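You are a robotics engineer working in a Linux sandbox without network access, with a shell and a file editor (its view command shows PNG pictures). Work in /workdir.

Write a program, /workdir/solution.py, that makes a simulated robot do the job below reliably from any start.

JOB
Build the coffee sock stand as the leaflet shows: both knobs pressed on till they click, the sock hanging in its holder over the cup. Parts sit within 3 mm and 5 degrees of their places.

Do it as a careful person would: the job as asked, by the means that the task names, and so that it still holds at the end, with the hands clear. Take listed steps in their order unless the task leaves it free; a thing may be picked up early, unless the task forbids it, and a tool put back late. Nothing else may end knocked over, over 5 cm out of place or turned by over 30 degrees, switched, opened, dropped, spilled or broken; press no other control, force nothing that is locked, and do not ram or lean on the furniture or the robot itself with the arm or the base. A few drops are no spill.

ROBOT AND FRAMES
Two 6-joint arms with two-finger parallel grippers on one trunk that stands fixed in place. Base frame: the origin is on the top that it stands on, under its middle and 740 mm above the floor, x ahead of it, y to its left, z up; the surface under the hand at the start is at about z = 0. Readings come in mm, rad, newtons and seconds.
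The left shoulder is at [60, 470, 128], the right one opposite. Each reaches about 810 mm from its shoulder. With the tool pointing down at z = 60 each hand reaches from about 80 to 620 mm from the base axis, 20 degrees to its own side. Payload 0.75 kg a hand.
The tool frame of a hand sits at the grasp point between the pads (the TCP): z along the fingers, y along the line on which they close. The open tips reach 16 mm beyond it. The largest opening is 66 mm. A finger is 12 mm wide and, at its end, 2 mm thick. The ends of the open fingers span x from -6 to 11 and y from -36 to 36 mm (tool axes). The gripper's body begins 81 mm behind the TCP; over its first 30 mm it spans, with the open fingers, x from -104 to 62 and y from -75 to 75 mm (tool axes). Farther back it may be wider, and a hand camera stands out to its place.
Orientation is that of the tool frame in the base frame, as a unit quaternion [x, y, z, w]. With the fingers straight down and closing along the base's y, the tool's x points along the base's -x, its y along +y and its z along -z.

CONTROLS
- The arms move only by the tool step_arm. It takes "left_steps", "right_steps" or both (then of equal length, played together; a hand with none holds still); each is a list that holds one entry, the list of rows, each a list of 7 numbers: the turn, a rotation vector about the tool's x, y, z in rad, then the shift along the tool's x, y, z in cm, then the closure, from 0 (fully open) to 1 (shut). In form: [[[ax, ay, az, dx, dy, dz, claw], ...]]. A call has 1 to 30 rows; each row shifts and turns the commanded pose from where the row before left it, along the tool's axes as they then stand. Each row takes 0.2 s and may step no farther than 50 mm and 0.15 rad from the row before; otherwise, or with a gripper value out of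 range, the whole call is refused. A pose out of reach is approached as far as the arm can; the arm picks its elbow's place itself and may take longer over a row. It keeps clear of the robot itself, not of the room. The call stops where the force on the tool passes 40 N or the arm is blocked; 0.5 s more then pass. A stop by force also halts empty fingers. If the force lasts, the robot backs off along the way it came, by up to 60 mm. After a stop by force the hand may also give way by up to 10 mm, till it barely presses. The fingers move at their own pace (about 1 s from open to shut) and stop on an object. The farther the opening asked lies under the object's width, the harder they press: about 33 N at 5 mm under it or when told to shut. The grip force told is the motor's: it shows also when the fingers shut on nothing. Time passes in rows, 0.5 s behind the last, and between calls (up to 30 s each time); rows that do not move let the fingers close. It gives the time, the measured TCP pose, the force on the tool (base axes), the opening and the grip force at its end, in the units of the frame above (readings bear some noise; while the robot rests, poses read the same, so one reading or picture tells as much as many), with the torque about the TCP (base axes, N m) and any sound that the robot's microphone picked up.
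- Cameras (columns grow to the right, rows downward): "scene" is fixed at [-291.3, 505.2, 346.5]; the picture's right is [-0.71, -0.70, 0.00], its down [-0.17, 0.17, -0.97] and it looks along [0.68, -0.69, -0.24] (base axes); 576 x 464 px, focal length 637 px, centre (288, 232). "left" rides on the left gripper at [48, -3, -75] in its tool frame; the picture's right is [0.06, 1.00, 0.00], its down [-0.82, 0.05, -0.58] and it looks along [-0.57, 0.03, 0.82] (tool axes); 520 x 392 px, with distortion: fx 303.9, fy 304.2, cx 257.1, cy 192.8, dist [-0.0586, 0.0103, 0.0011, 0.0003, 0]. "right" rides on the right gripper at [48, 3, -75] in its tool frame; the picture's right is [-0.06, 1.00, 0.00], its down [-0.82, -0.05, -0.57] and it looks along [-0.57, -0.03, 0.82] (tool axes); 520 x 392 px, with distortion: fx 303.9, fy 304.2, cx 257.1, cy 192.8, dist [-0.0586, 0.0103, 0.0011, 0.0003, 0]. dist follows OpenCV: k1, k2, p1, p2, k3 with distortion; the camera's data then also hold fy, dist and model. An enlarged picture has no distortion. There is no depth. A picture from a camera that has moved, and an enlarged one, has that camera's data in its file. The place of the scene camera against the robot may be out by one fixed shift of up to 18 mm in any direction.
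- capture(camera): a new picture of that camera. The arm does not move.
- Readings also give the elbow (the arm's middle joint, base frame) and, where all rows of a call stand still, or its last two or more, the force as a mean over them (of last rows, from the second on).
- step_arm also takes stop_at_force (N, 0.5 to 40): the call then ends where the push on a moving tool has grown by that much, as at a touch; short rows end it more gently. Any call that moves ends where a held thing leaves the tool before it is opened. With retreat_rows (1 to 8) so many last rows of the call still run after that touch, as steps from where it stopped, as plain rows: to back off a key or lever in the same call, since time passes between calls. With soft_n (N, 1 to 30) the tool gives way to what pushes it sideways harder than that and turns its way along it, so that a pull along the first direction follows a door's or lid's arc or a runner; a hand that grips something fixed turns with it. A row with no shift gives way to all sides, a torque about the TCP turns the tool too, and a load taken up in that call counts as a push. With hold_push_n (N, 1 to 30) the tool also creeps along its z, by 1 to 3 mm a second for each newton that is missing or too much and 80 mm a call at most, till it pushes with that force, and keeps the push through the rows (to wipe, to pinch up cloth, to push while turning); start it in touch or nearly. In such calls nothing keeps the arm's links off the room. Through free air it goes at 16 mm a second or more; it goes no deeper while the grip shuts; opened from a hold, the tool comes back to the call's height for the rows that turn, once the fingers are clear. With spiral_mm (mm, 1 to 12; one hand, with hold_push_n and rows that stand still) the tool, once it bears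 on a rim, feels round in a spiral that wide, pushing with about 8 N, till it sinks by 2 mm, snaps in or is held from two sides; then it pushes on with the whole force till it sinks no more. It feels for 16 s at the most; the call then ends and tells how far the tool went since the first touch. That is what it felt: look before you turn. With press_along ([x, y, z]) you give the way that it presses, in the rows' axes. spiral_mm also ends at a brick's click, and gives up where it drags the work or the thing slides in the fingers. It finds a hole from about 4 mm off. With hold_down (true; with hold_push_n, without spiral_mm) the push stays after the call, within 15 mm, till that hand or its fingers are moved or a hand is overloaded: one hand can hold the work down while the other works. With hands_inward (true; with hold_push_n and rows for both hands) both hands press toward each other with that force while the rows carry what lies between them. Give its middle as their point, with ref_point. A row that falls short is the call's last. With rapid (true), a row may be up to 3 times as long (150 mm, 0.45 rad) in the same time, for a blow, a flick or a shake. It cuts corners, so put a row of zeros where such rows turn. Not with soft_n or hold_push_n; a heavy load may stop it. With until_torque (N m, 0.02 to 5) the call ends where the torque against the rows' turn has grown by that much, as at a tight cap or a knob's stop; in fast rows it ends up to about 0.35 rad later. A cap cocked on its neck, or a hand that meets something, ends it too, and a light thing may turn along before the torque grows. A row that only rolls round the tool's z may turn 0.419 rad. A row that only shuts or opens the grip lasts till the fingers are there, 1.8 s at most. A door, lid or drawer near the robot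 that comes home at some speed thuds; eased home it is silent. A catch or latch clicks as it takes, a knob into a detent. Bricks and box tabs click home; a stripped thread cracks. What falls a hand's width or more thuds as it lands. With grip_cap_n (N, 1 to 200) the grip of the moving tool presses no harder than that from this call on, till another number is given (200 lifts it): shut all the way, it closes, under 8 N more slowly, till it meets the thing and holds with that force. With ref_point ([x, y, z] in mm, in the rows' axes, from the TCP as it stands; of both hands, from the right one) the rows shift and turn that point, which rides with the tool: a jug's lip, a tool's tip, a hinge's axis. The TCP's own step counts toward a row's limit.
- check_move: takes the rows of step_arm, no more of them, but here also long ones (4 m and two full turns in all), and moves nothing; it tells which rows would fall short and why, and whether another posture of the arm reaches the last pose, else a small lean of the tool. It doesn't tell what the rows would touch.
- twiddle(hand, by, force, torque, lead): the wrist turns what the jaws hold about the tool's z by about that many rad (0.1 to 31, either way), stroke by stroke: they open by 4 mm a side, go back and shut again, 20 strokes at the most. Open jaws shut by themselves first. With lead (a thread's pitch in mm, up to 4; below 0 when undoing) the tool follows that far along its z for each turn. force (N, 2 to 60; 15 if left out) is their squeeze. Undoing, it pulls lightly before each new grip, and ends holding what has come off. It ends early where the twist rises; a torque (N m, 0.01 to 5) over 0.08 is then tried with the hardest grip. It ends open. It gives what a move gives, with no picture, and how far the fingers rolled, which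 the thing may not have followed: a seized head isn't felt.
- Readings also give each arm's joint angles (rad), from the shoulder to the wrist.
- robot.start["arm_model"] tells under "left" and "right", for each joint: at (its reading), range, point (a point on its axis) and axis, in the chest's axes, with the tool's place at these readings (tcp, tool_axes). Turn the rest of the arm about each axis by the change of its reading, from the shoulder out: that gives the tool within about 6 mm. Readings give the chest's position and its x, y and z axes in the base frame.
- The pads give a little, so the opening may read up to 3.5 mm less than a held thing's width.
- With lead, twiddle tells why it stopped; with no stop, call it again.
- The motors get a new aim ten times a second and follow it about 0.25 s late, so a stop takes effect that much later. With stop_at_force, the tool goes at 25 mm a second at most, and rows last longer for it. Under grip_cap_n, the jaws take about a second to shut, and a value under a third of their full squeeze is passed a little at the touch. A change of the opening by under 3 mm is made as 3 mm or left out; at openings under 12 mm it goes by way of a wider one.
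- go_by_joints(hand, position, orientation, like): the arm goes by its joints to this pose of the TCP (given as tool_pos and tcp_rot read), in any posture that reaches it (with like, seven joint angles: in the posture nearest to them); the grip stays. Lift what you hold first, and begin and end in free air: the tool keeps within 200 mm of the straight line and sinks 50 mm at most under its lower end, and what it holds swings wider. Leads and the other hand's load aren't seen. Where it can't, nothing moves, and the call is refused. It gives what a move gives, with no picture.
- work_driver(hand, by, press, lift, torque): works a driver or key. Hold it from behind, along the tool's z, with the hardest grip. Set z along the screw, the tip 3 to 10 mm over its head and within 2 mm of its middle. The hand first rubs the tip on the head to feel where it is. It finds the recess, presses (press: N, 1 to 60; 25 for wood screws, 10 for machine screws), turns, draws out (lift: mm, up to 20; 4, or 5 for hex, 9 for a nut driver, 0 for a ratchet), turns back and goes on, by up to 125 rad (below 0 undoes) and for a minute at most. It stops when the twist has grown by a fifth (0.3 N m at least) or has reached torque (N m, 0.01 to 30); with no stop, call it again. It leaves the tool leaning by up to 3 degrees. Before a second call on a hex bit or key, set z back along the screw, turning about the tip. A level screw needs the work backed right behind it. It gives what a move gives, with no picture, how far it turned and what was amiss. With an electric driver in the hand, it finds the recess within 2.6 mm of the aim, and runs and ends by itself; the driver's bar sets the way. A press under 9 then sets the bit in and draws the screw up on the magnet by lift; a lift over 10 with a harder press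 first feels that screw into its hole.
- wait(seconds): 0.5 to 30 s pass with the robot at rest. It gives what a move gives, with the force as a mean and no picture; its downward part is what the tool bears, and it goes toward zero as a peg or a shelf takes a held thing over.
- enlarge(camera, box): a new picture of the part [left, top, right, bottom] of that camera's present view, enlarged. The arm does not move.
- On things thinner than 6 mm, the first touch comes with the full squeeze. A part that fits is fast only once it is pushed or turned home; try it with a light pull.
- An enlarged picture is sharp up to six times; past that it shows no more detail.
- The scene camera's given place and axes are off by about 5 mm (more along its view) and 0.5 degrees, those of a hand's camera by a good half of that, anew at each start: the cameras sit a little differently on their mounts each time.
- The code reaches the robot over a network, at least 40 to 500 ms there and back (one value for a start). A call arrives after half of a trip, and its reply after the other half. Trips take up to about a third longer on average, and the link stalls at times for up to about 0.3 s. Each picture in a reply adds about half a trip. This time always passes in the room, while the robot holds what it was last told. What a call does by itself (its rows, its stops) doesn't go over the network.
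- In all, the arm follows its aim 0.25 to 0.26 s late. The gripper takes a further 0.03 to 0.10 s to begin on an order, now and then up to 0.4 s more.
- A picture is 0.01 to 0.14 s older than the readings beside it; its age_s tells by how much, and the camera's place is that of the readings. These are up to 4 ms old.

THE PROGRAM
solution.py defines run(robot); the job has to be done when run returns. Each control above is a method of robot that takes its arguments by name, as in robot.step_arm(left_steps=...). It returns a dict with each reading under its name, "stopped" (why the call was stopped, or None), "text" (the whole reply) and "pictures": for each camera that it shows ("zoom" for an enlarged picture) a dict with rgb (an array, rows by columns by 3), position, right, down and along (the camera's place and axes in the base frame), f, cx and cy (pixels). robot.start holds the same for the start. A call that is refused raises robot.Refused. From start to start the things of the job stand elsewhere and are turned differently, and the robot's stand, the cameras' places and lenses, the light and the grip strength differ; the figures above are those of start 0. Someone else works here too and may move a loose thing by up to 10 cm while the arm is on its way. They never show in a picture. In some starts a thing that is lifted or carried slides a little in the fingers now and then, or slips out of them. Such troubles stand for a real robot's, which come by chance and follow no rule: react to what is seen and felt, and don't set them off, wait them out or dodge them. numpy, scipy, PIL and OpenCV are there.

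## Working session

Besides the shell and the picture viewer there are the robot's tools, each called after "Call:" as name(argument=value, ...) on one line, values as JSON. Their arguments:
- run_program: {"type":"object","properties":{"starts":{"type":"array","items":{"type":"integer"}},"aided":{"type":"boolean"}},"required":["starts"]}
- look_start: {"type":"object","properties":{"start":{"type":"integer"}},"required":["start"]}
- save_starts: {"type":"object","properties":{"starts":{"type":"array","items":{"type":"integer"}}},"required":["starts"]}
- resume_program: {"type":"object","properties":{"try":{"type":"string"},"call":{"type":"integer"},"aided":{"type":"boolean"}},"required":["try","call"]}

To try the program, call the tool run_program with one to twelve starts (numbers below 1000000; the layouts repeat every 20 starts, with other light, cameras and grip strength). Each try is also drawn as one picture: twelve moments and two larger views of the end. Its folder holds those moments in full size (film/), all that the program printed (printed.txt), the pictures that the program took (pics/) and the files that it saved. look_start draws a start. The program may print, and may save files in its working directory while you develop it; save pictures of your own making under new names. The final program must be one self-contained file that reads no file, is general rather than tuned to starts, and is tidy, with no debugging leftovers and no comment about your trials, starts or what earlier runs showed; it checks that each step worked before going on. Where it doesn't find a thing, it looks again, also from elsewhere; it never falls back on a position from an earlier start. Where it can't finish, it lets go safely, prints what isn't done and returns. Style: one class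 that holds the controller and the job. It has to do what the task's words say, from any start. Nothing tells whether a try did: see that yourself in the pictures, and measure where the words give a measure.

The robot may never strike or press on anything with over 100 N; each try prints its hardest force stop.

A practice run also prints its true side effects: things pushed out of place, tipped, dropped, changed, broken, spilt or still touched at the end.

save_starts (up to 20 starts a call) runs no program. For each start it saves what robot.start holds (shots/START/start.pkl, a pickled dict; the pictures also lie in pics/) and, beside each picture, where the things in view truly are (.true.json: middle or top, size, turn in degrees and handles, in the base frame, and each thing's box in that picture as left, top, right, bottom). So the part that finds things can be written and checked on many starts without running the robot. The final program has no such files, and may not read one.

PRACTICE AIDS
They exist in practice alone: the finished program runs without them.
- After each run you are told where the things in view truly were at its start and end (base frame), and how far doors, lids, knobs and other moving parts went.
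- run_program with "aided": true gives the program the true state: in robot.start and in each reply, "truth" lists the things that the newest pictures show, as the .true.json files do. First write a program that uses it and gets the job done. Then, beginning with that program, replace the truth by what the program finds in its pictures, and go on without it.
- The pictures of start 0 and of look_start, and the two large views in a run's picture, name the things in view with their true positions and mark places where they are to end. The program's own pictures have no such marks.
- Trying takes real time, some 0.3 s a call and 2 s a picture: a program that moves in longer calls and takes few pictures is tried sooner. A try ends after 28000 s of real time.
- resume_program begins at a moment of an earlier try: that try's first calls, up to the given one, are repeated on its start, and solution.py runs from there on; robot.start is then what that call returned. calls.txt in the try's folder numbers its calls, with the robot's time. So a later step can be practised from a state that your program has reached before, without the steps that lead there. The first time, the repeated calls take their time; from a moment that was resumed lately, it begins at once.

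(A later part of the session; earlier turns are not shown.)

```bash
cd /workdir/work; cat src/10_geom.py src/20_shapes.py src/25_parts.py
```

```text
"""Builds the coffee sock stand in the leaflet's order: base, posts, cup, holder, knobs, sock.

Parts are found and measured by fitting their shapes to the edges in the hand cameras' pictures.
While one hand sets a part in, the other looks on. Each step is checked by sight, and each knob
by its click; what has not worked is tried again from wherever the part then is.
"""

from itertools import combinations, islice, product
from types import SimpleNamespace as Bag

import cv2
import numpy as np
from scipy.linalg import block_diag
from scipy.spatial.transform import Rotation

# ---------------------------------------------------------------------------
# Poses: 4 x 4 matrices, in mm
# ---------------------------------------------------------------------------

UP = np.array([0.0, 0.0, 1.0])


def unit(v):
    return v / np.maximum(np.linalg.norm(v, axis=-1, keepdims=True), 1e-12)


def turn(vector):
    return cv2.Rodrigues(np.asarray(vector, float))[0]


def turn_vector(matrix):
    return Rotation.from_matrix(matrix[:3, :3]).as_rotvec()


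def pose(place=(0, 0, 0), axes=None, yaw=0.0):
    result = np.eye(4)
    result[:3, :3] = turn(UP * np.radians(yaw)) if axes is None else axes
    result[:3, 3] = place
    return result


def inverse(frame):
    return pose(-frame[:3, :3].T @ frame[:3, 3], frame[:3, :3].T)


def carry(frame, points):
    return np.asarray(points, float) @ frame[:3, :3].T + frame[:3, 3]


def shifted(frame, shift):
    return pose(frame[:3, 3] + shift, frame[:3, :3])


def turned(frame, vector, pivot):
    spin = turn(vector)
    return pose(pivot + spin @ (frame[:3, 3] - pivot), spin @ frame[:3, :3])


def wrap(degrees, period=360.0):
    return (degrees + period / 2) % period - period / 2


def heading(vector):
    return np.degrees(np.arctan2(vector[1], vector[0]))


def yaw_of(frame):
    return heading(frame[:3, 0])


def tilt_of(frame):
    return np.degrees(np.arccos(np.clip(frame[2, 2], -1, 1)))


def turn_between(a, b):
    """The shortest turn that takes direction a to direction b."""
    axis = np.cross(a, b)
    return unit(axis) * np.arctan2(np.linalg.norm(axis), a @ b)


def upright(frame):
    return turned(frame, turn_between(frame[:3, 2], UP), frame[:3, 3])


def around(points, radius):
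    return (np.reshape(points, (-1, 1, 3)) + radius * np.vstack([np.eye(3), -np.eye(3)])).reshape(-1, 3)


def direction(azimuth, dip=0.0):
    a, d = np.radians([azimuth, dip])
    return np.array([np.cos(a) * np.cos(d), np.sin(a) * np.cos(d), -np.sin(d)])


def tool_axes(azimuth, dip):
    """Fingers pointing along the azimuth and dipping so far, closing level."""
    y, z = direction(azimuth + 90), direction(azimuth, dip)
    return np.column_stack([np.cross(y, z), y, z])


# ---------------------------------------------------------------------------
# Shapes: unions of turned profiles and drilled blocks, with a paint on each face
# ---------------------------------------------------------------------------

(NONE, ORANGE, BLUE, YELLOW, BROWN, SIDE, DARK, RED, CLOTH, ENAMEL, LINING, STEEL, BOARD,
 BLACK, TAN, GREY, SHADOW, SHEEN, GLARE) = range(19)


def lathe(rows, frame=None):
    """Rows are (radius, height, paint of the face up to the next row), the solid to the left."""
    rows = np.array(rows, float)
    return Bag(kind="lathe", r=rows[:, 0], z=rows[:, 1], paint=rows[:-1, 2].astype(int),
               frame=np.eye(4) if frame is None else frame, edges=True)


def block(low, high, paints, holes=(), edges=True, taper=None):
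    """Paints are those of the faces across x, y and z; holes are (x, y, radius).
    With taper, the top face spans that ((x, y), (x, y)) instead."""
    ends = np.array([low, high], float)
    spans = (ends, ends if taper is None else np.array(taper, float))
    corners = np.array([[[(spans[k][i, 0], spans[k][j, 1], ends[k, 2]) for k in (0, 1)]
                         for j in (0, 1)] for i in (0, 1)])
    faces = np.array([np.take(corners, side, axis) for axis in range(3) for side in (0, 1)])
    middles = faces.mean((1, 2))
    normals = unit(np.cross(faces[:, 1, 1] - faces[:, 0, 0], faces[:, 1, 0] - faces[:, 0, 1]))
    normals *= np.sign(np.sum(normals * (middles - middles.mean(0)), 1))[:, None]
    return Bag(kind="block", corners=corners, normals=normals, levels=np.sum(normals * middles, 1),
               paint=np.repeat(np.broadcast_to(paints, 3), 2), holes=holes, frame=np.eye(4), edges=edges)


def rod(start, end, radius, paint):
    start, end = np.array(start, float), np.array(end, float)
    length = np.linalg.norm(end - start)
    frame = pose(start, turn(turn_between(UP, unit(end - start))))
    return lathe([(0, 0, paint), (radius, 0, paint), (radius, length, paint), (0, length, paint)], frame)


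def cast_lathe(part, eye, rays):
    r0, r1, z0, z1 = part.r[:-1], part.r[1:], part.z[:-1], part.z[1:]
    flat = np.abs(z1 - z0) < 1e-6
    slope = (r1 - r0) / np.where(flat, 1, z1 - z0)
    dx, dy, dz = rays[:, 0:1], rays[:, 1:2], rays[:, 2:3] + 1e-12
    at_eye = r0 + slope * (eye[2] - z0)
    a = dx * dx + dy * dy - (slope * dz) ** 2 + 1e-12
    b = eye[0] * dx + eye[1] * dy - at_eye * slope * dz
    square = b * b - a * (eye[0] ** 2 + eye[1] ** 2 - at_eye ** 2)
    root = np.sqrt(np.maximum(square, 0))
    depth = (z0 - eye[2]) / dz
    out = np.hypot(eye[0] + depth * dx, eye[1] + depth * dy)
    depth = np.where(flat & (depth > 0) & ((out - r0) * (out - r1) <= 0), depth, np.inf)
    for t in ((-b - root) / a, (-b + root) / a):
        z = eye[2] + t * dz
        hit = ~flat & (square > 0) & (t > 0) & ((z - z0) * (z - z1) <= 0)
        depth = np.where(hit, np.minimum(depth, t), depth)
    return depth.min(1), part.paint[depth.argmin(1)]


def cast_block(part, eye, rays):
    slope = rays @ part.normals.T + 1e-12
    t = (part.levels - part.normals @ eye) / slope
    near = np.where(slope < 0, t, -1e6)
    depth, face = near.max(1), near.argmax(1)
    hit = (depth < np.where(slope > 0, t, np.inf).min(1)) & (depth > 0)
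    spot = eye + depth[:, None] * rays
    for x, y, radius in part.holes:
        hit &= np.hypot(spot[:, 0] - x, spot[:, 1] - y) > radius
    return np.where(hit, depth, np.inf), part.paint[face]


def cast(bodies, eye, rays):
    """Depth and paint of what each ray meets first among the (shape, pose) pairs."""
    depth, paint = np.full(len(rays), np.inf), np.full(len(rays), NONE)
    for shape, frame in bodies:
        for part in shape:
            back = inverse(frame @ part.frame)
            caster = cast_lathe if part.kind == "lathe" else cast_block
            d, p = caster(part, carry(back, eye), rays @ back[:3, :3].T)
            nearer = d < depth
            depth, paint = np.where(nearer, d, depth), np.where(nearer, p, paint)
    return depth, paint


def lathe_edges(part, eye, gap):
    points, tangents = [], []
    faces = unit(np.column_stack([np.diff(part.z), -np.diff(part.r)]))
    away, bearing = np.hypot(eye[0], eye[1]), np.arctan2(eye[1], eye[0])
    for i, (r, z) in enumerate(zip(part.r, part.z)):
        if r < 0.5:
            continue
        angle = np.linspace(0, 2 * np.pi, int(np.clip(2 * np.pi * r / gap, 16, 160)), False)
        beside = [j for j in (i - 1, i) if 0 <= j < len(faces)]
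        facing = np.array([faces[j, 0] * (away * np.cos(angle - bearing) - r)
                           + faces[j, 1] * (eye[2] - z) > 0 for j in beside])
        if len(beside) == 2:
            painted = part.paint[i - 1] != part.paint[i]
            angle = angle[facing.any(0) if painted else facing[0] != facing[1]]
        points.append(np.column_stack([r * np.cos(angle), r * np.sin(angle), z + 0 * angle]))
        tangents.append(np.column_stack([-np.sin(angle), np.cos(angle), 0 * angle]))
    for j, (out, up) in enumerate(faces):
        length = np.hypot(part.r[j + 1] - part.r[j], part.z[j + 1] - part.z[j])
        cosine = (out * part.r[j] - up * (eye[2] - part.z[j])) / (out * away + 1e-9)
        if out < 0.05 or abs(cosine) >= 1 or length < 1:
            continue
        count = int(np.ceil(length / gap))
        share = (np.arange(count)[:, None] + 0.5) / count
        for angle in bearing + np.arccos(cosine) * np.array([-1, 1]):
            a, b = (np.array([part.r[k] * np.cos(angle), part.r[k] * np.sin(angle), part.z[k]])
                    for k in (j, j + 1))
            points.append(a + share * (b - a))
            tangents.append(np.tile(unit(b - a), (count, 1)))
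    return np.vstack(points), np.vstack(tangents)


def block_edges(part, eye, gap):
    points, tangents = [np.zeros((0, 3))], [np.zeros((0, 3))]
    facing = (part.normals @ eye > part.levels).reshape(3, 2)
    for axis, u, v in ((0, 1, 2), (1, 2, 0), (2, 0, 1)):
        for i, j in ((0, 0), (0, 1), (1, 0), (1, 1)):
            if facing[u, i] or facing[v, j]:
                a, b = part.corners.transpose(u, v, axis, 3)[i, j]
                count = int(np.ceil(np.linalg.norm(b - a) / (1.5 * gap)))
                points.append(np.linspace(a, b, 2 * count + 1)[1::2])
                tangents.append(np.tile(unit(b - a), (count, 1)))
    return np.vstack(points), np.vstack(tangents)


def shape_edges(shape, frame, eye, gap):
    """Points and tangents on the outlines and paint borders of a shape, as seen from the eye."""
    points, tangents = [], []
    for part in shape:
        if part.edges:
            place = frame @ part.frame
            finder = lathe_edges if part.kind == "lathe" else block_edges
            p, t = finder(part, carry(inverse(place), eye), gap)
            points.append(carry(place, p))
            tangents.append(t @ place[:3, :3].T)
    return np.vstack(points), np.vstack(tangents)


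def skin(shape, gap=12.0):
    """Points spread over the surface of a shape."""
    points = []
    for part in shape:
        if part.kind == "block":
            shares = [np.linspace(0, 1, 2 + int(size // gap)) for size in np.ptp(part.corners, axis=(0, 1, 2))]
            grid = np.stack(np.meshgrid(*shares), -1).reshape(-1, 3)
            grid = grid[np.any(grid % 1 == 0, 1)]
            local = np.einsum("ni,nj,nk,ijkc->nc", *(np.column_stack([1 - g, g]) for g in grid.T), part.corners)
        else:
            along = np.cumsum([0, *np.hypot(np.diff(part.r), np.diff(part.z))])
            stops = np.linspace(0, along[-1], 2 + int(along[-1] // (gap / 2)))
            local = np.array([(r * np.cos(a), r * np.sin(a), z)
                              for r, z in zip(np.interp(stops, along, part.r), np.interp(stops, along, part.z))
                              for a in np.linspace(0, 2 * np.pi, 1 + int(2 * np.pi * r // gap), False) + z])
        points.append(carry(part.frame, local))
    return np.vstack(points)


def distances(shape, frame, points):
    """How far each point at least is from a shape; a turned part counts as its enclosing tube."""
    nearest = np.full(len(points), np.inf)
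    for part in shape:
        local = carry(inverse(frame @ part.frame), points)
        if part.kind == "block":
            away = (part.normals @ local.T - part.levels[:, None]).max(0)
        else:
            r, z = np.hypot(local[:, 0], local[:, 1]), local[:, 2]
            away = np.max([r - part.r.max(), (part.r.min() or -np.inf) - r,
                           z - part.z.max(), part.z.min() - z], 0)
        nearest = np.minimum(nearest, away)
    return nearest


# The kit. Each part's origin is in the middle of the face that it rests on when built in.
SPAN = 75.0             # from the middle of the base or the holder to a hole
BASE_TOP = 30.0
POST_SHOULDER = 175.0
PIN = 25.0
TENON = 18.0
HOLDER_THICK = 12.0
KNOB_CROWN = 26.0
BOARD_TOP = 10.0
HANDLE_TURN = -65.0     # how the leaflet turns both handles from the line of the posts


def band(radius, low, high, paint):
    return [(radius, low - 0.01, paint), (radius + 0.2, low, paint), (radius + 0.2, high, paint),
            (radius, high + 0.01, ORANGE)]


POST = [lathe([(0, -TENON, ORANGE), (5.4, -TENON, ORANGE), (6.9, 1.7 - TENON, ORANGE), (6.9, 0, ORANGE)]),
        lathe([(0, 0, ORANGE), (13, 0, ORANGE), *band(13, 7, 14.1, BLUE), (13, 19.3, ORANGE), (9.7, 27.6, ORANGE),
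               (12.5, 51, ORANGE), *band(12.5, 84.4, 91.6, YELLOW), (12.5, 124, ORANGE), (9.7, 147.4, ORANGE),
               (13, 155.8, ORANGE), *band(13, 161.3, 168.4, BLUE), (13, 175, ORANGE), (0, 175, ORANGE)]),
        lathe([(5.8, 175, ORANGE), (5.8, 197, ORANGE), (4, 200, ORANGE), (0, 200, ORANGE)])]
BASE = [block((-99.5, -59.4, 1.5), (99.5, 59.4, BASE_TOP), (BROWN, SIDE, BROWN), [(-SPAN, 0, 7.1), (SPAN, 0, 7.1)]),
        lathe([(38.15, 30, YELLOW), (38.15, 35.4, YELLOW), (37.5, 36.1, YELLOW), (31.6, 36.1, YELLOW),
               (30.4, 34.9, YELLOW), (30.4, 30, YELLOW)]),
        *(lathe([(7.1, 30, DARK), (7.1, 10, DARK), (0, 10, DARK)], pose((x, 0, 0))) for x in (-SPAN, SPAN))]
HOLDER = [lathe([(34.1, 0.2, ORANGE), (48.6, 0.2, ORANGE), (48.6, 11.3, ORANGE), (48.1, 11.8, ORANGE),
                 (35.6, 11.8, ORANGE), (34.1, 10.3, ORANGE), (34.1, 0.2, ORANGE)]),
          block((44, -16.4, 0.2), (93.5, 16.4, 11.8), ORANGE, [(SPAN, 0, 7)]),
          block((-93.5, -16.4, 0.2), (-44, 16.4, 11.8), ORANGE, [(-SPAN, 0, 7)]),
          *(lathe([(7, 11.8, NONE), (7, 0.2, NONE)], pose((x, 0, 0))) for x in (-SPAN, SPAN))]
KNOB = [lathe([(0, 0, RED), (13, 0, RED), (13, 15, RED), (12, 22.1, RED), (8.2, 25.5, RED), (0, 27.3, RED)])]
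EAR = [(28, 0, 49.9), (41, 0, 48.1), (51, 0, 45.3), (57.5, 0, 38.2), (59, 0, 30.6),
       (57.5, 0, 23), (51, 0, 16), (41, 0, 13.1), (28, 0, 11.4)]
CUP = [lathe([(0, 0, ENAMEL), (26, 0, ENAMEL), (29, 3, ENAMEL), (29, 57.2, ENAMEL), (28.2, 58, ENAMEL),
              (26.5, 58, ENAMEL), (26, 57.4, LINING), (26, 3, LINING), (0, 3, LINING)]),
       *(rod(a, b, 5.1, ENAMEL) for a, b in zip(EAR, EAR[1:]))]
SOCK = [lathe([(0, -97, CLOTH), (4.6, -97, CLOTH), (11.2, -89.5, CLOTH), (24.9, -53.6, CLOTH), (28.9, 0.7, LINING),
               (28.4, 0.7, LINING), (22.9, -53.6, LINING), (0, -90, LINING)]),
        lathe([(28.9, 0.7, CLOTH), (39.3, 0.7, CLOTH), (39.7, 1.1, CLOTH), (39.7, 2.8, CLOTH), (38.3, 4.2, CLOTH),
               (31.2, 4.2, CLOTH), (28.9, 0.8, LINING), (28.9, 0.7, LINING)]),
        lathe([(0, 0, ORANGE), (5.9, 0, ORANGE), (6.9, 1, ORANGE), (7, 48.7, ORANGE), (6, 49.7, ORANGE),
               (0, 49.7, ORANGE)], pose((55.4, 0, 10.7), turn([0, np.pi / 2, 0])))]
SOCK_MOUTH = [lathe([(0, 1, NONE), (39.7, 1, CLOTH), (39.7, 3, CLOTH), (27, 3, SHADOW), (0, 3, SHADOW)])]

# What the parts come on, and the room.
SOCKET_PLACES = [(-55, 60, 30), (20, 60, 30)]
RAILS_PLACE, CAN_PLACE = (0, -55, 20), (-45, 60, 110)
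SOCKETS = [lathe([(13.8, -20, TAN), (13.8, 0, TAN), (0, 0, TAN)], pose(place)) for place in SOCKET_PLACES]
RAILS = [block(np.add(RAILS_PLACE, (x - 7, -32, -10)), np.add(RAILS_PLACE, (x + 7, 32, 0)), TAN) for x in (-58, 58)]
CAN = [lathe([(37.5, -100, STEEL), (37.5, 0, STEEL), (35, 0, STEEL), (35, -100, STEEL)], pose(CAN_PLACE))]
POST_BOARD = [block((-100, -100, 0), (100, 100, BOARD_TOP), BOARD)]
SOCK_BOARD = [block((-110, -110, 0), (110, 110, BOARD_TOP), BOARD)]
TABLE = [block((-500, -900, -50), (1000, 900, 0), NONE)]
UNSEEN = [block((-500, -900, -50), (1000, 900, 50), NONE), block((160, -380, 0), (1000, 380, 235), NONE)]
MAST = [rod((0, 0, 0), (0, 0, 900), 50, NONE)]
ARM_FOOT = [rod((0, 0, 0), (0, 0, 108), 97, NONE), rod((0, 0, 0), (0, 0, 400), 60, NONE)]
LEAFLET = [block((0, -500, 0), (250, 500, 280), NONE, taper=((120, -500), (250, 500)))]

# The gripper, in tool axes.
OPEN_WIDTH = 66.0
PALM = [block((-20, -75, -112), (20, 75, -81), GREY), block((-34, -75, -114), (34, 75, -100), GREY),
        block((-36, -18, -150), (20, 18, -114), GREY), block((20, -12, -95), (63, 12, -73), GREY),
        block((-107, -22, -150), (-36, 22, -103), GREY)]


def fingers(width):
    def span(side, inner, outer):
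        return sorted([side * (width / 2 + inner), side * (width / 2 + outer)])

    tips, roots = [], []
    for side in (-1, 1):
        (a, b), (c, d) = span(side, 7, 29), span(side, -0.5, 1)
        tips.append(block((-26.9, a, -50), (22.1, b, 16), GREY, taper=((-1.3, c), (8.7, d))))
        roots.append(block((-28, a, -81), (28, b, -50), GREY, edges=False))
    return tips + roots


def grasps(width, opening, near, holds, tipped=False):
    """Holds on a part where it is so wide; each is a point, the tool's axes, how far the finger tips
    reach past the point, and a cost. The fingers go for it with that opening, and are clear of it
    till near mm short of the hold. With tipped, they are only for a part that has tipped over."""
    return [Bag(pose=pose(point, axes) @ pose((-2.5, 0, bite - 16)), cost=cost,
                width=width, opening=opening, near=near, tipped=tipped) for point, axes, bite, cost in holds]


def rest(height, mark, yaws, tipped=0, rolled=0, play=0.8, lean=0.5, sketch=None, twins=(0,)):
    """A way to rest on a floor, give or take play mm and lean degrees; mark is a point that shows
    the thing's own paint, sketch a part of it that is the same all round, and twins are the turns
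    that only a close look tells apart."""
    return Bag(pose=pose(height * UP, turn([0, np.radians(tipped), 0])) @ pose(yaw=rolled), mark=mark, yaws=yaws,
               play=play, lean=lean, sketch=sketch, twins=twins)


AROUND = range(0, 360, 15)
HALF_ROUND = range(0, 180, 12)

# paint: the one to search for; proof: the share of its edges that a picture has to bear out;
# lift: how far it has to rise to come free; entry: how far over its place it has to be lined up;
# spins: the turns after which it looks the same.
KINDS = {
    "post board": Bag(shape=POST_BOARD, paint=BOARD, proof=0.7, rests=[rest(0, (0, 0, 10), range(0, 90, 10))],
                      fittings=SOCKETS, places=SOCKET_PLACES),
    "sock board": Bag(shape=SOCK_BOARD, paint=BOARD, proof=0.7, rests=[rest(0, (0, 0, 10), range(0, 90, 10))],
                      fittings=RAILS + CAN, places=[RAILS_PLACE, CAN_PLACE]),
    "base": Bag(shape=BASE, paint=YELLOW, proof=0.45, lift=5.0, entry=0.0, spins=(0, 180),
                rests=[rest(0, (34, 0, 36), HALF_ROUND)],
                grasps=grasps(7.5, 28, 14, [(34.3 * direction(a) + 33 * UP, tool_axes(a + side, 90), 2.5, 0)
                                            for a in AROUND for side in (-90, 90)])),
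    "post": Bag(shape=POST, paint=YELLOW, proof=0.5, lift=43.0, entry=TENON, spins=AROUND,
                rests=[rest(20, (0, 0, 88), [0], lean=1),
                       rest(18, (0, 0, 88), range(0, 180, 6), tipped=90, play=10, lean=8, twins=(0, 180))],
                grasps=grasps(26, 50, 22, [(165 * UP, tool_axes(a, dip), 9, abs(dip - 55) / 30)
                                           for a in AROUND for dip in (70, 55, 40, 25)])),
    "cup": Bag(shape=CUP, paint=ENAMEL, proof=0.5, lift=35.0, entry=6.0, spins=(0,), handle=CUP[1:],
               rests=[rest(0, (0, 0, 45), [0], sketch=CUP[:1]),
                      *(rest(29, (0, 0, 29), range(0, 360, 20), 90, rolled, play=4, lean=8, twins=(0, 180))
                        for rolled in (-66, 66))],
               grasps=[*grasps(4.8, 16, 26, [(27.5 * direction(a) + 56 * UP, tool_axes(a + side, dip), 11, dip < 50)
                                             for a in range(30, 331, 10) for side in (-90, 90)
                                             for dip in (48, 55, 70, 90)]),
                       *grasps(57, 66, 28, [(34 * UP, tool_axes(a, dip), 4, 1 + abs(abs(a) - 78) / 20)
                                            for a in (-90, -78, -66, 66, 78, 90) for dip in (0, 15, 25, 35, 45, 55)],
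                               tipped=True)]),
    "holder": Bag(shape=HOLDER, paint=ORANGE, proof=0.54, lift=30.0, entry=PIN, spins=(0, 180),
                  rests=[rest(7, (55, 0, 12), HALF_ROUND, play=4), rest(9, (55, 0, 12), [], play=7, lean=6)],
                  grasps=grasps(14.5, 34, 22, [
                      (41.4 * direction(a + half) + 6 * UP, tool_axes(a + side, dip), bite, (7 - bite) / 2)
                      for a in (38, 55, 72, 90, 108, 125, 142) for half in (0, 180) for side in (-90, 90)
                      for dip in (105, 90, 75, 60, 45) for bite in (7, 2)])),
    "knob": Bag(shape=KNOB, paint=RED, proof=0.58, lift=30.0, entry=PIN - HOLDER_THICK, spins=AROUND,
                rests=[rest(0, (0, 0, 18), [0]), rest(13, (0, 0, 13), [0, 90], tipped=90, twins=range(0, 360, 30))],
                grasps=grasps(26, 44, 25, [(11 * UP, tool_axes(a, dip), 4, abs(dip - 60) / 40)
                                           for a in AROUND for dip in (90, 75, 60, 45, 30)])),
    "sock": Bag(shape=SOCK, paint=CLOTH, proof=0.47, lift=125.0, entry=2.0, spins=(0,), handle=SOCK[2:],
                rests=[rest(100, (0, 0, 3), [0], play=2, lean=2, sketch=SOCK_MOUTH)],
                grasps=grasps(12.5, 36, 22, [
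                    ((69, 0, 11.2), turn([np.radians(roll), 0, 0]) @ tool_axes(a, dip), 9, abs(roll) / 60)
                    for a in (0, 180) for dip in (50, 65, 80, 95, 110) for roll in range(-45, 46, 15)])),
}
```

```bash
cd /workdir/work; cat src/30_vision.py src/40_arm.py
```

```text
# ---------------------------------------------------------------------------
# Pictures
# ---------------------------------------------------------------------------

# Each paint's redness, blueness, range of brightness, and the spreads of the first two.
TINTS = np.zeros((19, 6))
TINTS[:] = (0.0, 0.0, 0.0, 6.0, 1.0, 1.0)
TINTS[ORANGE] = (0.68, -0.88, 3.7, 4.9, 0.10, 0.26)
TINTS[BLUE] = (-0.30, 0.40, 3.6, 5.0, 0.17, 0.16)
TINTS[YELLOW] = (0.31, -1.22, 3.9, 5.3, 0.10, 0.22)
TINTS[BROWN] = (0.68, -0.74, 3.5, 4.6, 0.10, 0.20)
TINTS[SIDE] = (0.82, -0.62, 3.5, 4.7, 0.16, 0.20)
TINTS[DARK] = (0.45, -0.30, 2.4, 3.3, 0.35, 0.28)
TINTS[RED] = (0.94, -0.52, 3.7, 4.9, 0.13, 0.17)
TINTS[CLOTH] = (0.15, -0.21, 4.5, 5.5, 0.07, 0.08)
TINTS[ENAMEL] = (-0.15, 0.36, 3.7, 5.0, 0.13, 0.15)
TINTS[LINING] = (0.16, -0.15, 2.4, 5.3, 0.10, 0.10)
TINTS[STEEL] = (0.11, -0.12, 3.3, 4.9, 0.10, 0.10)
TINTS[BOARD] = (0.05, -0.17, 4.1, 5.2, 0.07, 0.07)
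TINTS[BLACK] = (0.14, -0.11, 2.8, 4.15, 0.08, 0.07)
TINTS[GREY] = (0.12, -0.10, 2.6, 4.7, 0.08, 0.07)
TINTS[SHADOW] = (0.16, -0.15, 2.4, 3.9, 0.15, 0.15)
TINTS[TAN] = (0.45, -0.58, 3.8, 4.8, 0.10, 0.14)
TINTS[SHEEN] = (0.40, -0.27, 4.4, 4.9, 0.09, 0.07)
TINTS[GLARE] = (0.16, -0.12, 5.0, 5.6, 0.09, 0.07)


def camera_pose(picture):
    left, _, right = np.linalg.svd(np.column_stack([picture[k] for k in ("right", "down", "along")]))
    return pose(picture["position"], left @ right)


def camera_view(picture, frame):
    """The geometry of a picture taken from this pose."""
    return Bag(frame=frame, eye=frame[:3, 3], size=np.array(np.shape(picture["rgb"])[1::-1]),
               focal=np.array([picture["f"], picture.get("fy", picture["f"])], float),
               centre=np.array([picture["cx"], picture["cy"]], float) - 0.5,
               lens=np.array(picture.get("dist", np.zeros(5)), float))


def make_view(picture, frame):
    rgb = cv2.GaussianBlur(np.asarray(picture["rgb"], np.float32), (0, 0), 0.6)
    return Bag(**vars(camera_view(picture, frame)), rgb=rgb, maps={})


def project(view, points):
    """Pixel of each point; what is behind the camera or far to its side lands outside."""
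    local = (np.asarray(points, float) - view.eye) @ view.frame[:3, :3]
    depth = np.maximum(local[..., 2], 1e-3)
    x, y = np.clip(local[..., 0] / depth, -2, 2), np.clip(local[..., 1] / depth, -2, 2)
    k1, k2, p1, p2, k3 = view.lens
    rr = x * x + y * y
    swell = 1 + rr * (k1 + rr * (k2 + rr * k3))
    bent = np.stack([x * swell + 2 * p1 * x * y + p2 * (rr + 2 * x * x),
                     y * swell + 2 * p2 * x * y + p1 * (rr + 2 * y * y)], -1)
    return bent * view.focal + view.centre


def rays_at(view, pixels):
    flat = (np.reshape(pixels, (-1, 1, 2)) - view.centre) / view.focal
    flat = cv2.undistortPoints(flat, np.eye(3), view.lens)[:, 0]
    return unit(np.column_stack([flat, np.ones(len(flat))]) @ view.frame[:3, :3].T)


def inside(view, pixels, margin=0):
    return np.all((pixels >= margin) & (pixels <= view.size - 1 - margin), -1)


def sample(image, pixels):
    pixels = np.asarray(pixels, np.float32)
    return cv2.remap(image, pixels[..., 0], pixels[..., 1], cv2.INTER_LINEAR,
                     borderMode=cv2.BORDER_REPLICATE)


def tint(rgb):
    """Redness against green, blueness against green, and brightness, all logarithmic."""
    log = np.log(rgb + 12.0)
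    return np.stack([log[..., 0] - log[..., 1], log[..., 2] - log[..., 1], log.mean(-1)], -1)


def unlikeness(tints, paint):
    """How many spreads each tint lies from a paint; brightness counts only outside its range."""
    red, blue, dim, bright, red_spread, blue_spread = np.moveaxis(TINTS[paint], -1, 0)
    light = (tints[..., 2] - np.clip(tints[..., 2], dim, bright)) / 0.15
    return np.sqrt(((tints[..., 0] - red) / red_spread) ** 2
                   + ((tints[..., 1] - blue) / blue_spread) ** 2 + light ** 2)


def glossy_unlikeness(tints, paint):
    """The same, but varnished wood may also mirror the lamp."""
    lit = np.minimum(unlikeness(tints, SHEEN), unlikeness(tints, GLARE)) + 1
    return np.minimum(unlikeness(tints, paint), np.where(np.isin(paint, (ORANGE, BROWN)), lit, np.inf))


def likeness(tints, paint):
    return 1 / (1 + (unlikeness(tints, paint) / 2) ** 4)


def paint_map(view, paint):
    if paint not in view.maps:
        view.maps[paint] = cv2.GaussianBlur(likeness(tint(view.rgb), paint).astype(np.float32), (0, 0), 1)
    return view.maps[paint]


def visible_edges(view, shape, frame, others, spacing, margin=4):
    """The edge points of a shape that this view shows, with the paints on their two sides."""
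    distance = np.linalg.norm(frame[:3, 3] - view.eye)
    points, tangents = shape_edges(shape, frame, view.eye, max(spacing * distance / view.focal[0], 1.0))
    pixels = project(view, points)
    keep = inside(view, pixels, margin)
    points, tangents, pixels = points[keep], tangents[keep], pixels[keep]
    reach = np.linalg.norm(points - view.eye, axis=1)
    across = unit(np.cross(tangents, points - view.eye))
    step = across * np.clip(1.2 * reach / view.focal[0], 0.45, 0.9)[:, None]
    sides = np.vstack([points - step, points + step])
    rays = unit(sides - view.eye)
    depth, paint = cast([(shape, frame)], view.eye, rays)
    depth, paint = depth.reshape(2, -1) - reach, paint.reshape(2, -1)
    along = unit(project(view, points + 0.1 * tangents) - pixels)
    normal = along[:, ::-1] * [1, -1]
    normal *= np.sign(np.sum(normal * (project(view, points + step) - pixels), 1))[:, None]
    keep = (depth.max(0) > -3) & (np.abs(depth.min(0) + 5) < 10) & (paint[0] != paint[1])
    keep[keep] = cast(others, view.eye, unit(points[keep] - view.eye))[0] > reach[keep] - 2.5
    return Bag(points=points[keep], pixels=pixels[keep], normal=normal[keep], paint=paint[:, keep])


def match_edges(view, edges, reach):
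    """For each edge point: how far along its normal the picture shows that edge, how well,
    and whether the black robot hides the place."""
    offsets = np.arange(-reach - 3, reach + 4, dtype=float)
    line = edges.pixels[:, None] + offsets[None, :, None] * edges.normal[:, None]
    sideways = edges.normal[:, None, ::-1] * [1, -1]
    colour = sum(sample(view.rgb, line + s * sideways) for s in (-1.2, 0, 1.2)) / 3
    tints = tint(colour)
    sides = (tints[:, :-6] + tints[:, 1:-5]) / 2, (tints[:, 5:-1] + tints[:, 6:]) / 2
    fitting, leaning, black = 1.0, 0.0, [likeness(side, BLACK) for side in sides]
    for paint, own, other, dark in zip(edges.paint, sides, sides[::-1], black):
        known = (paint != NONE)[:, None]
        off = glossy_unlikeness(own, paint[:, None])
        fitting = fitting * np.where(known, 1 / (1 + (off / 3) ** 4), 1 - 0.5 * dark)
        leaning = leaning + known * (glossy_unlikeness(other, paint[:, None]) - off)
    fitting = 0.1 + 0.9 * fitting * np.clip(0.3 + 0.7 * leaning, 0, 1)
    change = (tints[:, 2:] - tints[:, :-2]) * [1, 1, 0.5]
    slope = np.linalg.norm(change, axis=-1)
    mid, low, high = slope[:, 2:-2], slope[:, 1:-3], slope[:, 3:-1]
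    score = fitting * mid / (mid + 0.15) * (mid >= low) * (mid >= high) * inside(view, line[:, 3:-3], 2)
    best = (score * np.exp(-0.5 * (offsets[3:-3] / reach) ** 2)).argmax(1)
    rows = np.arange(len(best))
    near = colour[rows[:, None], best[:, None] + np.arange(7)]
    level = near[:, 1:-1].mean(1) + 12
    way = (near[:, 5] - near[:, 1]) / level
    way = (way - 0.7 * way.mean(1, keepdims=True)) / level
    steep = np.einsum("nsc,nc->ns", near[:, 2:] - near[:, :-2], way)
    peak = 1 + steep[:, 1:4].argmax(1)
    low, mid, high = (steep[rows, peak + k] for k in (-1, 0, 1))
    fine = peak - 2 + np.clip(0.5 * (high - low) / np.maximum(2 * mid - low - high, 1e-9), -0.5, 0.5)
    hidden = np.minimum(black[0][:, reach], black[1][:, reach]) > 0.5
    return offsets[3 + best] + fine, score[rows, best], hidden


def slide_shape(view, shape, frame, others, reach):
    """Slides a shape's outline over the picture, up to reach mm, to where its paints fit best."""
    per_mm = view.focal[0] / np.linalg.norm(frame[:3, 3] - view.eye)
    edges = visible_edges(view, shape, frame, others, 6.0, -reach * per_mm / 2)
    if len(edges.points) < 8:
        return 0.0, frame
    stride = max(1.5, reach * per_mm / 20)
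    steps = stride * np.arange(-int(reach * per_mm / stride), int(reach * per_mm / stride) + 1)
    shifts = np.stack(np.meshgrid(steps, steps), -1).reshape(-1, 2)
    total = np.zeros(len(shifts))
    gap = max(2.0, stride) * edges.normal
    for paint in np.setdiff1d(edges.paint, [NONE]):
        for side, sign in ((0, -1), (1, 1)):
            mine = edges.paint[side] == paint
            if mine.any():
                own, other = (sample(paint_map(view, paint), (edges.pixels + s * gap)[mine, None] + shifts)
                              for s in (sign, -sign))
                total += np.maximum(own - other, -0.2).sum(0)
    best = total.argmax()
    middle = edges.pixels.mean(0)
    rays = rays_at(view, [middle, middle + shifts[best]])
    return total[best] / (np.sum(edges.paint != NONE) + 10), turned(frame, turn_between(*rays), view.eye)


def exposure(view, shape, frame, others):
    """The share of a shape's edges that lies in this view and is not hidden."""
    shown, whole = (len(visible_edges(view, shape, frame, bodies, 4.0, margin).points)
                    for bodies, margin in ((others, 4), ((), -1000)))
    return shown / max(whole, 1)


def on_level(view, rays, height):
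    return view.eye + rays * (height - view.eye[2]) / np.minimum(rays[..., 2:], -1e-3)


def resting(rest, mark, yaw):
    """The pose of a thing that rests so, with its mark at this point."""
    frame = pose(yaw=yaw) @ rest.pose
    return shifted(frame, mark - carry(frame, rest.mark))


def search_shape(view, thing, rest, others, middle, radius):
    """Tries a thing, resting so, wherever the picture shows its paint about the middle.
    Gives the score and pose of each try; the best are slid twice, for a shape looks different as it moves."""
    height = carry(rest.pose, rest.mark)[2] + BOARD_TOP / 2
    patches = np.argwhere(paint_map(view, thing.paint) > 0.35)[:, ::-1]
    spots = on_level(view, rays_at(view, patches), height) if len(patches) else np.zeros((0, 3))
    spots = spots[np.linalg.norm((spots - middle)[:, :2], axis=1) < radius]

    def slide(spot, yaw, reach):
        score, slid = slide_shape(view, rest.sketch or thing.shape, resting(rest, spot, yaw), others, reach)
        spot = on_level(view, carry(slid, rest.mark) - view.eye, height)
        return Bag(score=score, pose=resting(rest, spot, yaw), rest=rest, spot=spot, yaw=yaw)

    tiles = np.round(spots[:, :2] / 45)
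    tries = [slide(spots[np.all(tiles == tile, 1)].mean(0), yaw, 30)
             for tile in np.unique(tiles, axis=0) for yaw in rest.yaws]
    tries.sort(key=lambda each: -each.score)
    return [slide(each.spot, each.yaw, 12) for each in tries[:30]] + tries[30:]


def turn_to_handle(view, thing, frame, others):
    """Fits a thing's round body, and turns it to where the picture shows its handle."""
    body = [part for part in thing.shape if not any(part is each for each in thing.handle)]
    fitted = fit_shape([view], body, frame, others, 8, 3, 1).pose

    def score(yaw):
        edges = visible_edges(view, thing.handle, fitted @ pose(yaw=yaw), [*others, (body, fitted)], 3.0)
        return match_edges(view, edges, 4)[1].sum() / (len(edges.points) + 10) if len(edges.points) else 0.0

    return frame @ pose(yaw=max(range(0, 360, 3), key=score))


def likeliest_rest(view, shape, found, rests, others):
    """The pose and rest that are borne out best among those that look much like the one found."""
    mark, yaw, fits = carry(found.pose, found.rest.mark), yaw_of(found.pose @ inverse(found.rest.pose)), []
    for rest in rests:
        for spin in rest.twins:
            fit = fit_shape([view], shape, resting(rest, mark, yaw + spin), others, 6, rest.lean + 2, 10)
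            fits.append((fit.support, fit.pose, rest))
    return max(fits, key=lambda each: each[0])[1:]


def edge_slopes(view, points, normal, pivot):
    """How far each edge point moves along its normal for a turn about the pivot and a shift."""
    pixels = project(view, points)
    by_shift = np.column_stack([np.sum((project(view, points + 0.01 * axis) - pixels) * normal, 1)
                                for axis in np.eye(3)]) / 0.01
    return np.hstack([np.cross(points - pivot, by_shift), by_shift])


def fit_shape(views, shape, guess, others=(), slack=10.0, lean=6.0, spin=10.0):
    """Moves a shape from the guess till its edges lie on those in the views.

    slack (mm), lean and spin (degrees) say how far off the guess may be. A seventh unknown
    lets the outline be a little fatter or thinner than the model's."""
    frame, fat, search = guess, 0.0, slack
    prior = np.array([*np.radians([lean, lean, spin]), slack, slack, slack, 0.2]) ** -2.0
    for _ in range(12):
        found, finest = [], True
        for view in views:
            edges = visible_edges(view, shape, frame, others, 4.0)
            if len(edges.points):
                per_mm = view.focal[0] / np.linalg.norm(edges.points - view.eye, axis=1)
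                edges.view, edges.grain = view, np.maximum(1.0, 0.45 * per_mm)
                edges.outward = per_mm * np.diff((edges.paint == NONE).astype(float), axis=0)[0]
                edges.slopes = np.column_stack([edge_slopes(view, edges.points, edges.normal, frame[:3, 3]),
                                                edges.outward]) / edges.grain[:, None]
                least = 3 * np.median(edges.grain)
                edges.reach = int(np.clip(search * np.median(per_mm), least, 60))
                finest &= edges.reach <= least
                offset, edges.score, edges.hidden = match_edges(view, edges, edges.reach)
                edges.seen = edges.pixels + offset[:, None] * edges.normal
                found.append(edges)
        if not found:
            return Bag(pose=guess, support=0.0, count=0, telling=0, found=found)
        start = frame
        for width in (1.0, 0.6, 0.35, 0.25, 0.25):
            for e in found:
                pixels = project(e.view, carry(frame @ inverse(start), e.points))
                e.miss = (np.sum((e.seen - pixels) * e.normal, 1) - fat * e.outward) / e.grain
                e.weight = e.score / (1 + (e.miss / np.maximum(width * e.reach / e.grain, 1.0)) ** 2) ** 2
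            slopes, miss, weight = map(np.concatenate, zip(*((e.slopes, e.miss, e.weight) for e in found)))
            drift = np.array([*turn_vector(frame @ inverse(guess)), *(frame[:3, 3] - guess[:3, 3]), fat])
            normal_matrix = slopes.T @ (slopes * weight[:, None]) + np.diag(prior)
            move = np.linalg.solve(normal_matrix, slopes.T @ (weight * miss) - drift * prior)
            frame, fat = shifted(turned(frame, move[:3], frame[:3, 3]), move[3:6]), fat + move[6]
        moved = max(np.abs(carry(frame @ inverse(start), e.points) - e.points).max() for e in found)
        if finest and moved < 0.1:
            break
        search = min(search, max(0.55 * search, moved))
    good = (np.abs(miss) < 1.2) & (np.concatenate([e.score for e in found]) > 0.15)
    shown = good | ~np.concatenate([e.hidden for e in found])
    telling = np.abs(slopes[:, :3] @ frame[:3, 2]) > 12 * np.linalg.norm(slopes[:, 3:6], axis=1)
    support = good.sum() / max(1, shown.sum())
    if spin > 10:
        support = min(support, 1.25 * (np.sum(good & telling) + 4) / (np.sum(shown & telling) + 5))
    return Bag(pose=frame, support=support, count=int(good.sum()), telling=np.sum(good & telling),
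               cover=np.linalg.inv(normal_matrix)[:6, :6], found=found)


# ---------------------------------------------------------------------------
# The arms. Angles: waist, shoulder, elbow, forearm roll, wrist pitch, hand roll
# ---------------------------------------------------------------------------

HANDS = ("left", "right")
JOINTS = [0, 1, 3, 4, 5, 6]     # the entries of the robot's joint lists that are in use
STAND_OFF = 60.0                # from where a hand goes straight for a thing, mm


def make_arm(start, hand):
    model = start["arm_model"][hand]
    chest = pose(start["chest position"], np.transpose(start["chest axes"]))
    points = carry(chest, np.array(model["point"])[JOINTS])
    tool = chest @ pose(model["tcp"], np.transpose(model["tool_axes"]))
    arm = Bag(shoulder=points[1], upper=np.linalg.norm(points[2] - points[1]),
              fore=np.linalg.norm(points[4] - points[2]), hand=np.linalg.norm(tool[:3, 3] - points[4]))
    angles = arm_angles(arm, tool)
    sense = np.sign(np.sum(chain(arm, angles).axes * np.array(model["axis"])[JOINTS], 1))
    ends = angles + sense * (np.array(model["range"]).T - model["at"])[:, JOINTS]
    arm.low, arm.high = ends.min(0) + 0.1, ends.max(0) - 0.1
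    arm.low[[2, 4]] = 0.2, 0.3      # neither the elbow nor the wrist is to straighten
    arm.name, arm.sense, arm.zero = hand, sense, angles - sense * np.array(model["at"])[JOINTS]
    return arm


def chain(arm, angles):
    """The tool's pose, and a point and the axis of each joint."""
    frame, place, points, axes = np.eye(3), arm.shoulder, [], []
    for angle, axis, length in zip(angles, (2, 1, 1, 0, 1, 0), (0, arm.upper, arm.fore, 0, arm.hand, 0)):
        points.append(place)
        axes.append(frame[:, axis])
        frame = frame @ turn(np.eye(3)[axis] * angle)
        place = place + length * frame[:, 0]
    return Bag(tool=pose(place, frame[:, ::-1] * [-1, 1, 1]), points=np.array(points), axes=np.array(axes))


def arm_angles(arm, tool):
    """The angles that give this tool pose, elbow up; beyond reach the elbow is straight."""
    wrist = tool[:3, 3] - arm.hand * tool[:3, 2] - arm.shoulder
    waist = np.arctan2(wrist[1], wrist[0])
    bend = np.arccos(np.clip((wrist @ wrist - arm.upper ** 2 - arm.fore ** 2) / (2 * arm.upper * arm.fore), -1, 1))
    lift = (np.arctan2(wrist[2], np.hypot(wrist[0], wrist[1]))
            + np.arctan2(arm.fore * np.sin(bend), arm.upper + arm.fore * np.cos(bend)))
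    rest = (turn(UP * waist) @ turn([0, bend - lift, 0])).T @ (tool[:3, 2::-1] * [1, 1, -1])
    return np.array([waist, -lift, bend, np.arctan2(rest[1, 0], -rest[2, 0]),
                     np.arccos(np.clip(rest[0, 0], -1, 1)), np.arctan2(rest[0, 1], rest[0, 2])])


def joint_room(arm, angles):
    """How far the joint that is nearest to its limit is from it; below 0 when out of reach."""
    return min(np.min(angles - arm.low), np.min(arm.high - angles))


def strain(arm, tool):
    """How awkward a tool pose is: joints near their limits, a stretched elbow, a twisted forearm."""
    angles = arm_angles(arm, tool)
    room = np.minimum(angles - arm.low, arm.high - angles)
    if room.min() < 0.03:
        return np.inf
    return (3 * np.sum(np.maximum(1 - room / 0.3, 0) ** 2) + 4 * max(0.0, 1.2 - angles[2]) ** 2
            + 0.7 * angles[3] ** 2 + 0.05 * angles[5] ** 2)


def stops_at(tool, lift):
    """Where the tool halts when it takes or leaves a thing in this pose."""
    return [tool, shifted(tool, lift * UP), tool @ pose((0, 0, -STAND_OFF))]


def effort(arm, tool, lift):
    return sum(share * strain(arm, stop) for share, stop in zip((1, 0.2, 0.2), stops_at(tool, lift)))


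def rows_through(poses, closure):
    """The rows of step_arm that lead from the first pose through the others."""
    steps = [inverse(a) @ b for a, b in zip(poses, poses[1:])]
    return [[*map(float, turn_vector(s)), *map(float, s[:3, 3] / 10), float(closure)] for s in steps]


def twists(axes, points, pivot):
    """Turn and shift at the pivot for a unit turn about each axis through its point."""
    return np.vstack([axes.T, np.cross(axes, pivot - points).T])


def frame_twists(frame, pivot):
    axes = frame[:3, :3]
    return np.hstack([twists(axes.T, frame[:3, 3], pivot), np.vstack([np.zeros((3, 3)), axes])])


def nudged(frame, change):
    return frame @ pose(change[3:], turn(change[:3]))


LINK_RADII = np.repeat([50.0, 42.0, 38.0], [6, 12, 3])


def link_middles(joints):
    shoulder, elbow, wrist = joints.points[[1, 2, 4]]
    return np.vstack([np.linspace(shoulder, elbow, 6), np.linspace(elbow, wrist, 12),
                      np.linspace(wrist, wrist + 50 * joints.tool[:3, 2], 3)])


def links(joints):
    shoulder, elbow, wrist = joints.points[[1, 2, 4]]
    return [rod(shoulder, elbow, 45, GREY), rod(elbow, wrist + 25 * unit(wrist - elbow), 35, GREY),
            rod(wrist - 25 * joints.tool[:3, 2], wrist + 55 * joints.tool[:3, 2], 32, GREY)]


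def shares(length, eased):
    """The shares of a way after each of its rows."""
    even = np.linspace(0, 1, 1 + max(1, int(np.ceil(length))))[1:]
    return (1 - np.cos(np.pi * even)) / 2 if eased else even


def line(start, goal, pace):
    shift, spin = goal[:3, 3] - start[:3, 3], turn_vector(goal @ inverse(start))
    length = max(np.linalg.norm(shift), 300 * np.linalg.norm(spin)) / pace
    return [pose(start[:3, 3] + s * shift, turn(s * spin) @ start[:3, :3]) for s in shares(length, True)]


def sweep(arm, stops, pace, eased=False):
    """Joint angles along straight lines between the stops, about pace mm apart at the tool."""
    path = []
    for a, b in zip(stops, stops[1:]):
        tools = [chain(arm, angles).tool for angles in np.linspace(a, b, 6)]
        steps = [inverse(p) @ q for p, q in zip(tools, tools[1:])]
        longest = max(max(np.linalg.norm(s[:3, 3]), 310 * np.linalg.norm(turn_vector(s))) for s in steps)
        path += [a + s * (b - a) for s in shares(5 * longest / pace, eased)]
    return path


def ways(arm, start, end):
    """Ways between two postures, the short ones first: straight, raised, drawn in, and at random."""
    yield [start, end]
    detours = []
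    for rise in (30, 60, 100, 160):
        for back in (0, 50, 120):
            stops = []
            for angles in (start, (start + end) / 2, end):
                tool = chain(arm, angles).tool
                shift = rise * UP - back * direction(np.degrees(angles[0]))
                stops.append(arm_angles(arm, shifted(tool, shift)))
            detours += [[stops[1]], [stops[0]], [stops[2]], [stops[0], stops[2]]]
    random = np.random.default_rng(0)
    detours += [[start + random.random() * (end - start) + random.normal(0, [0.25, 0.3, 0.3, 0.2, 0.3, 0.4])]
                for _ in range(60)]
    for stops in detours:
        if min(joint_room(arm, angles) for angles in stops) > 0:
            yield [start, *stops, end]
```

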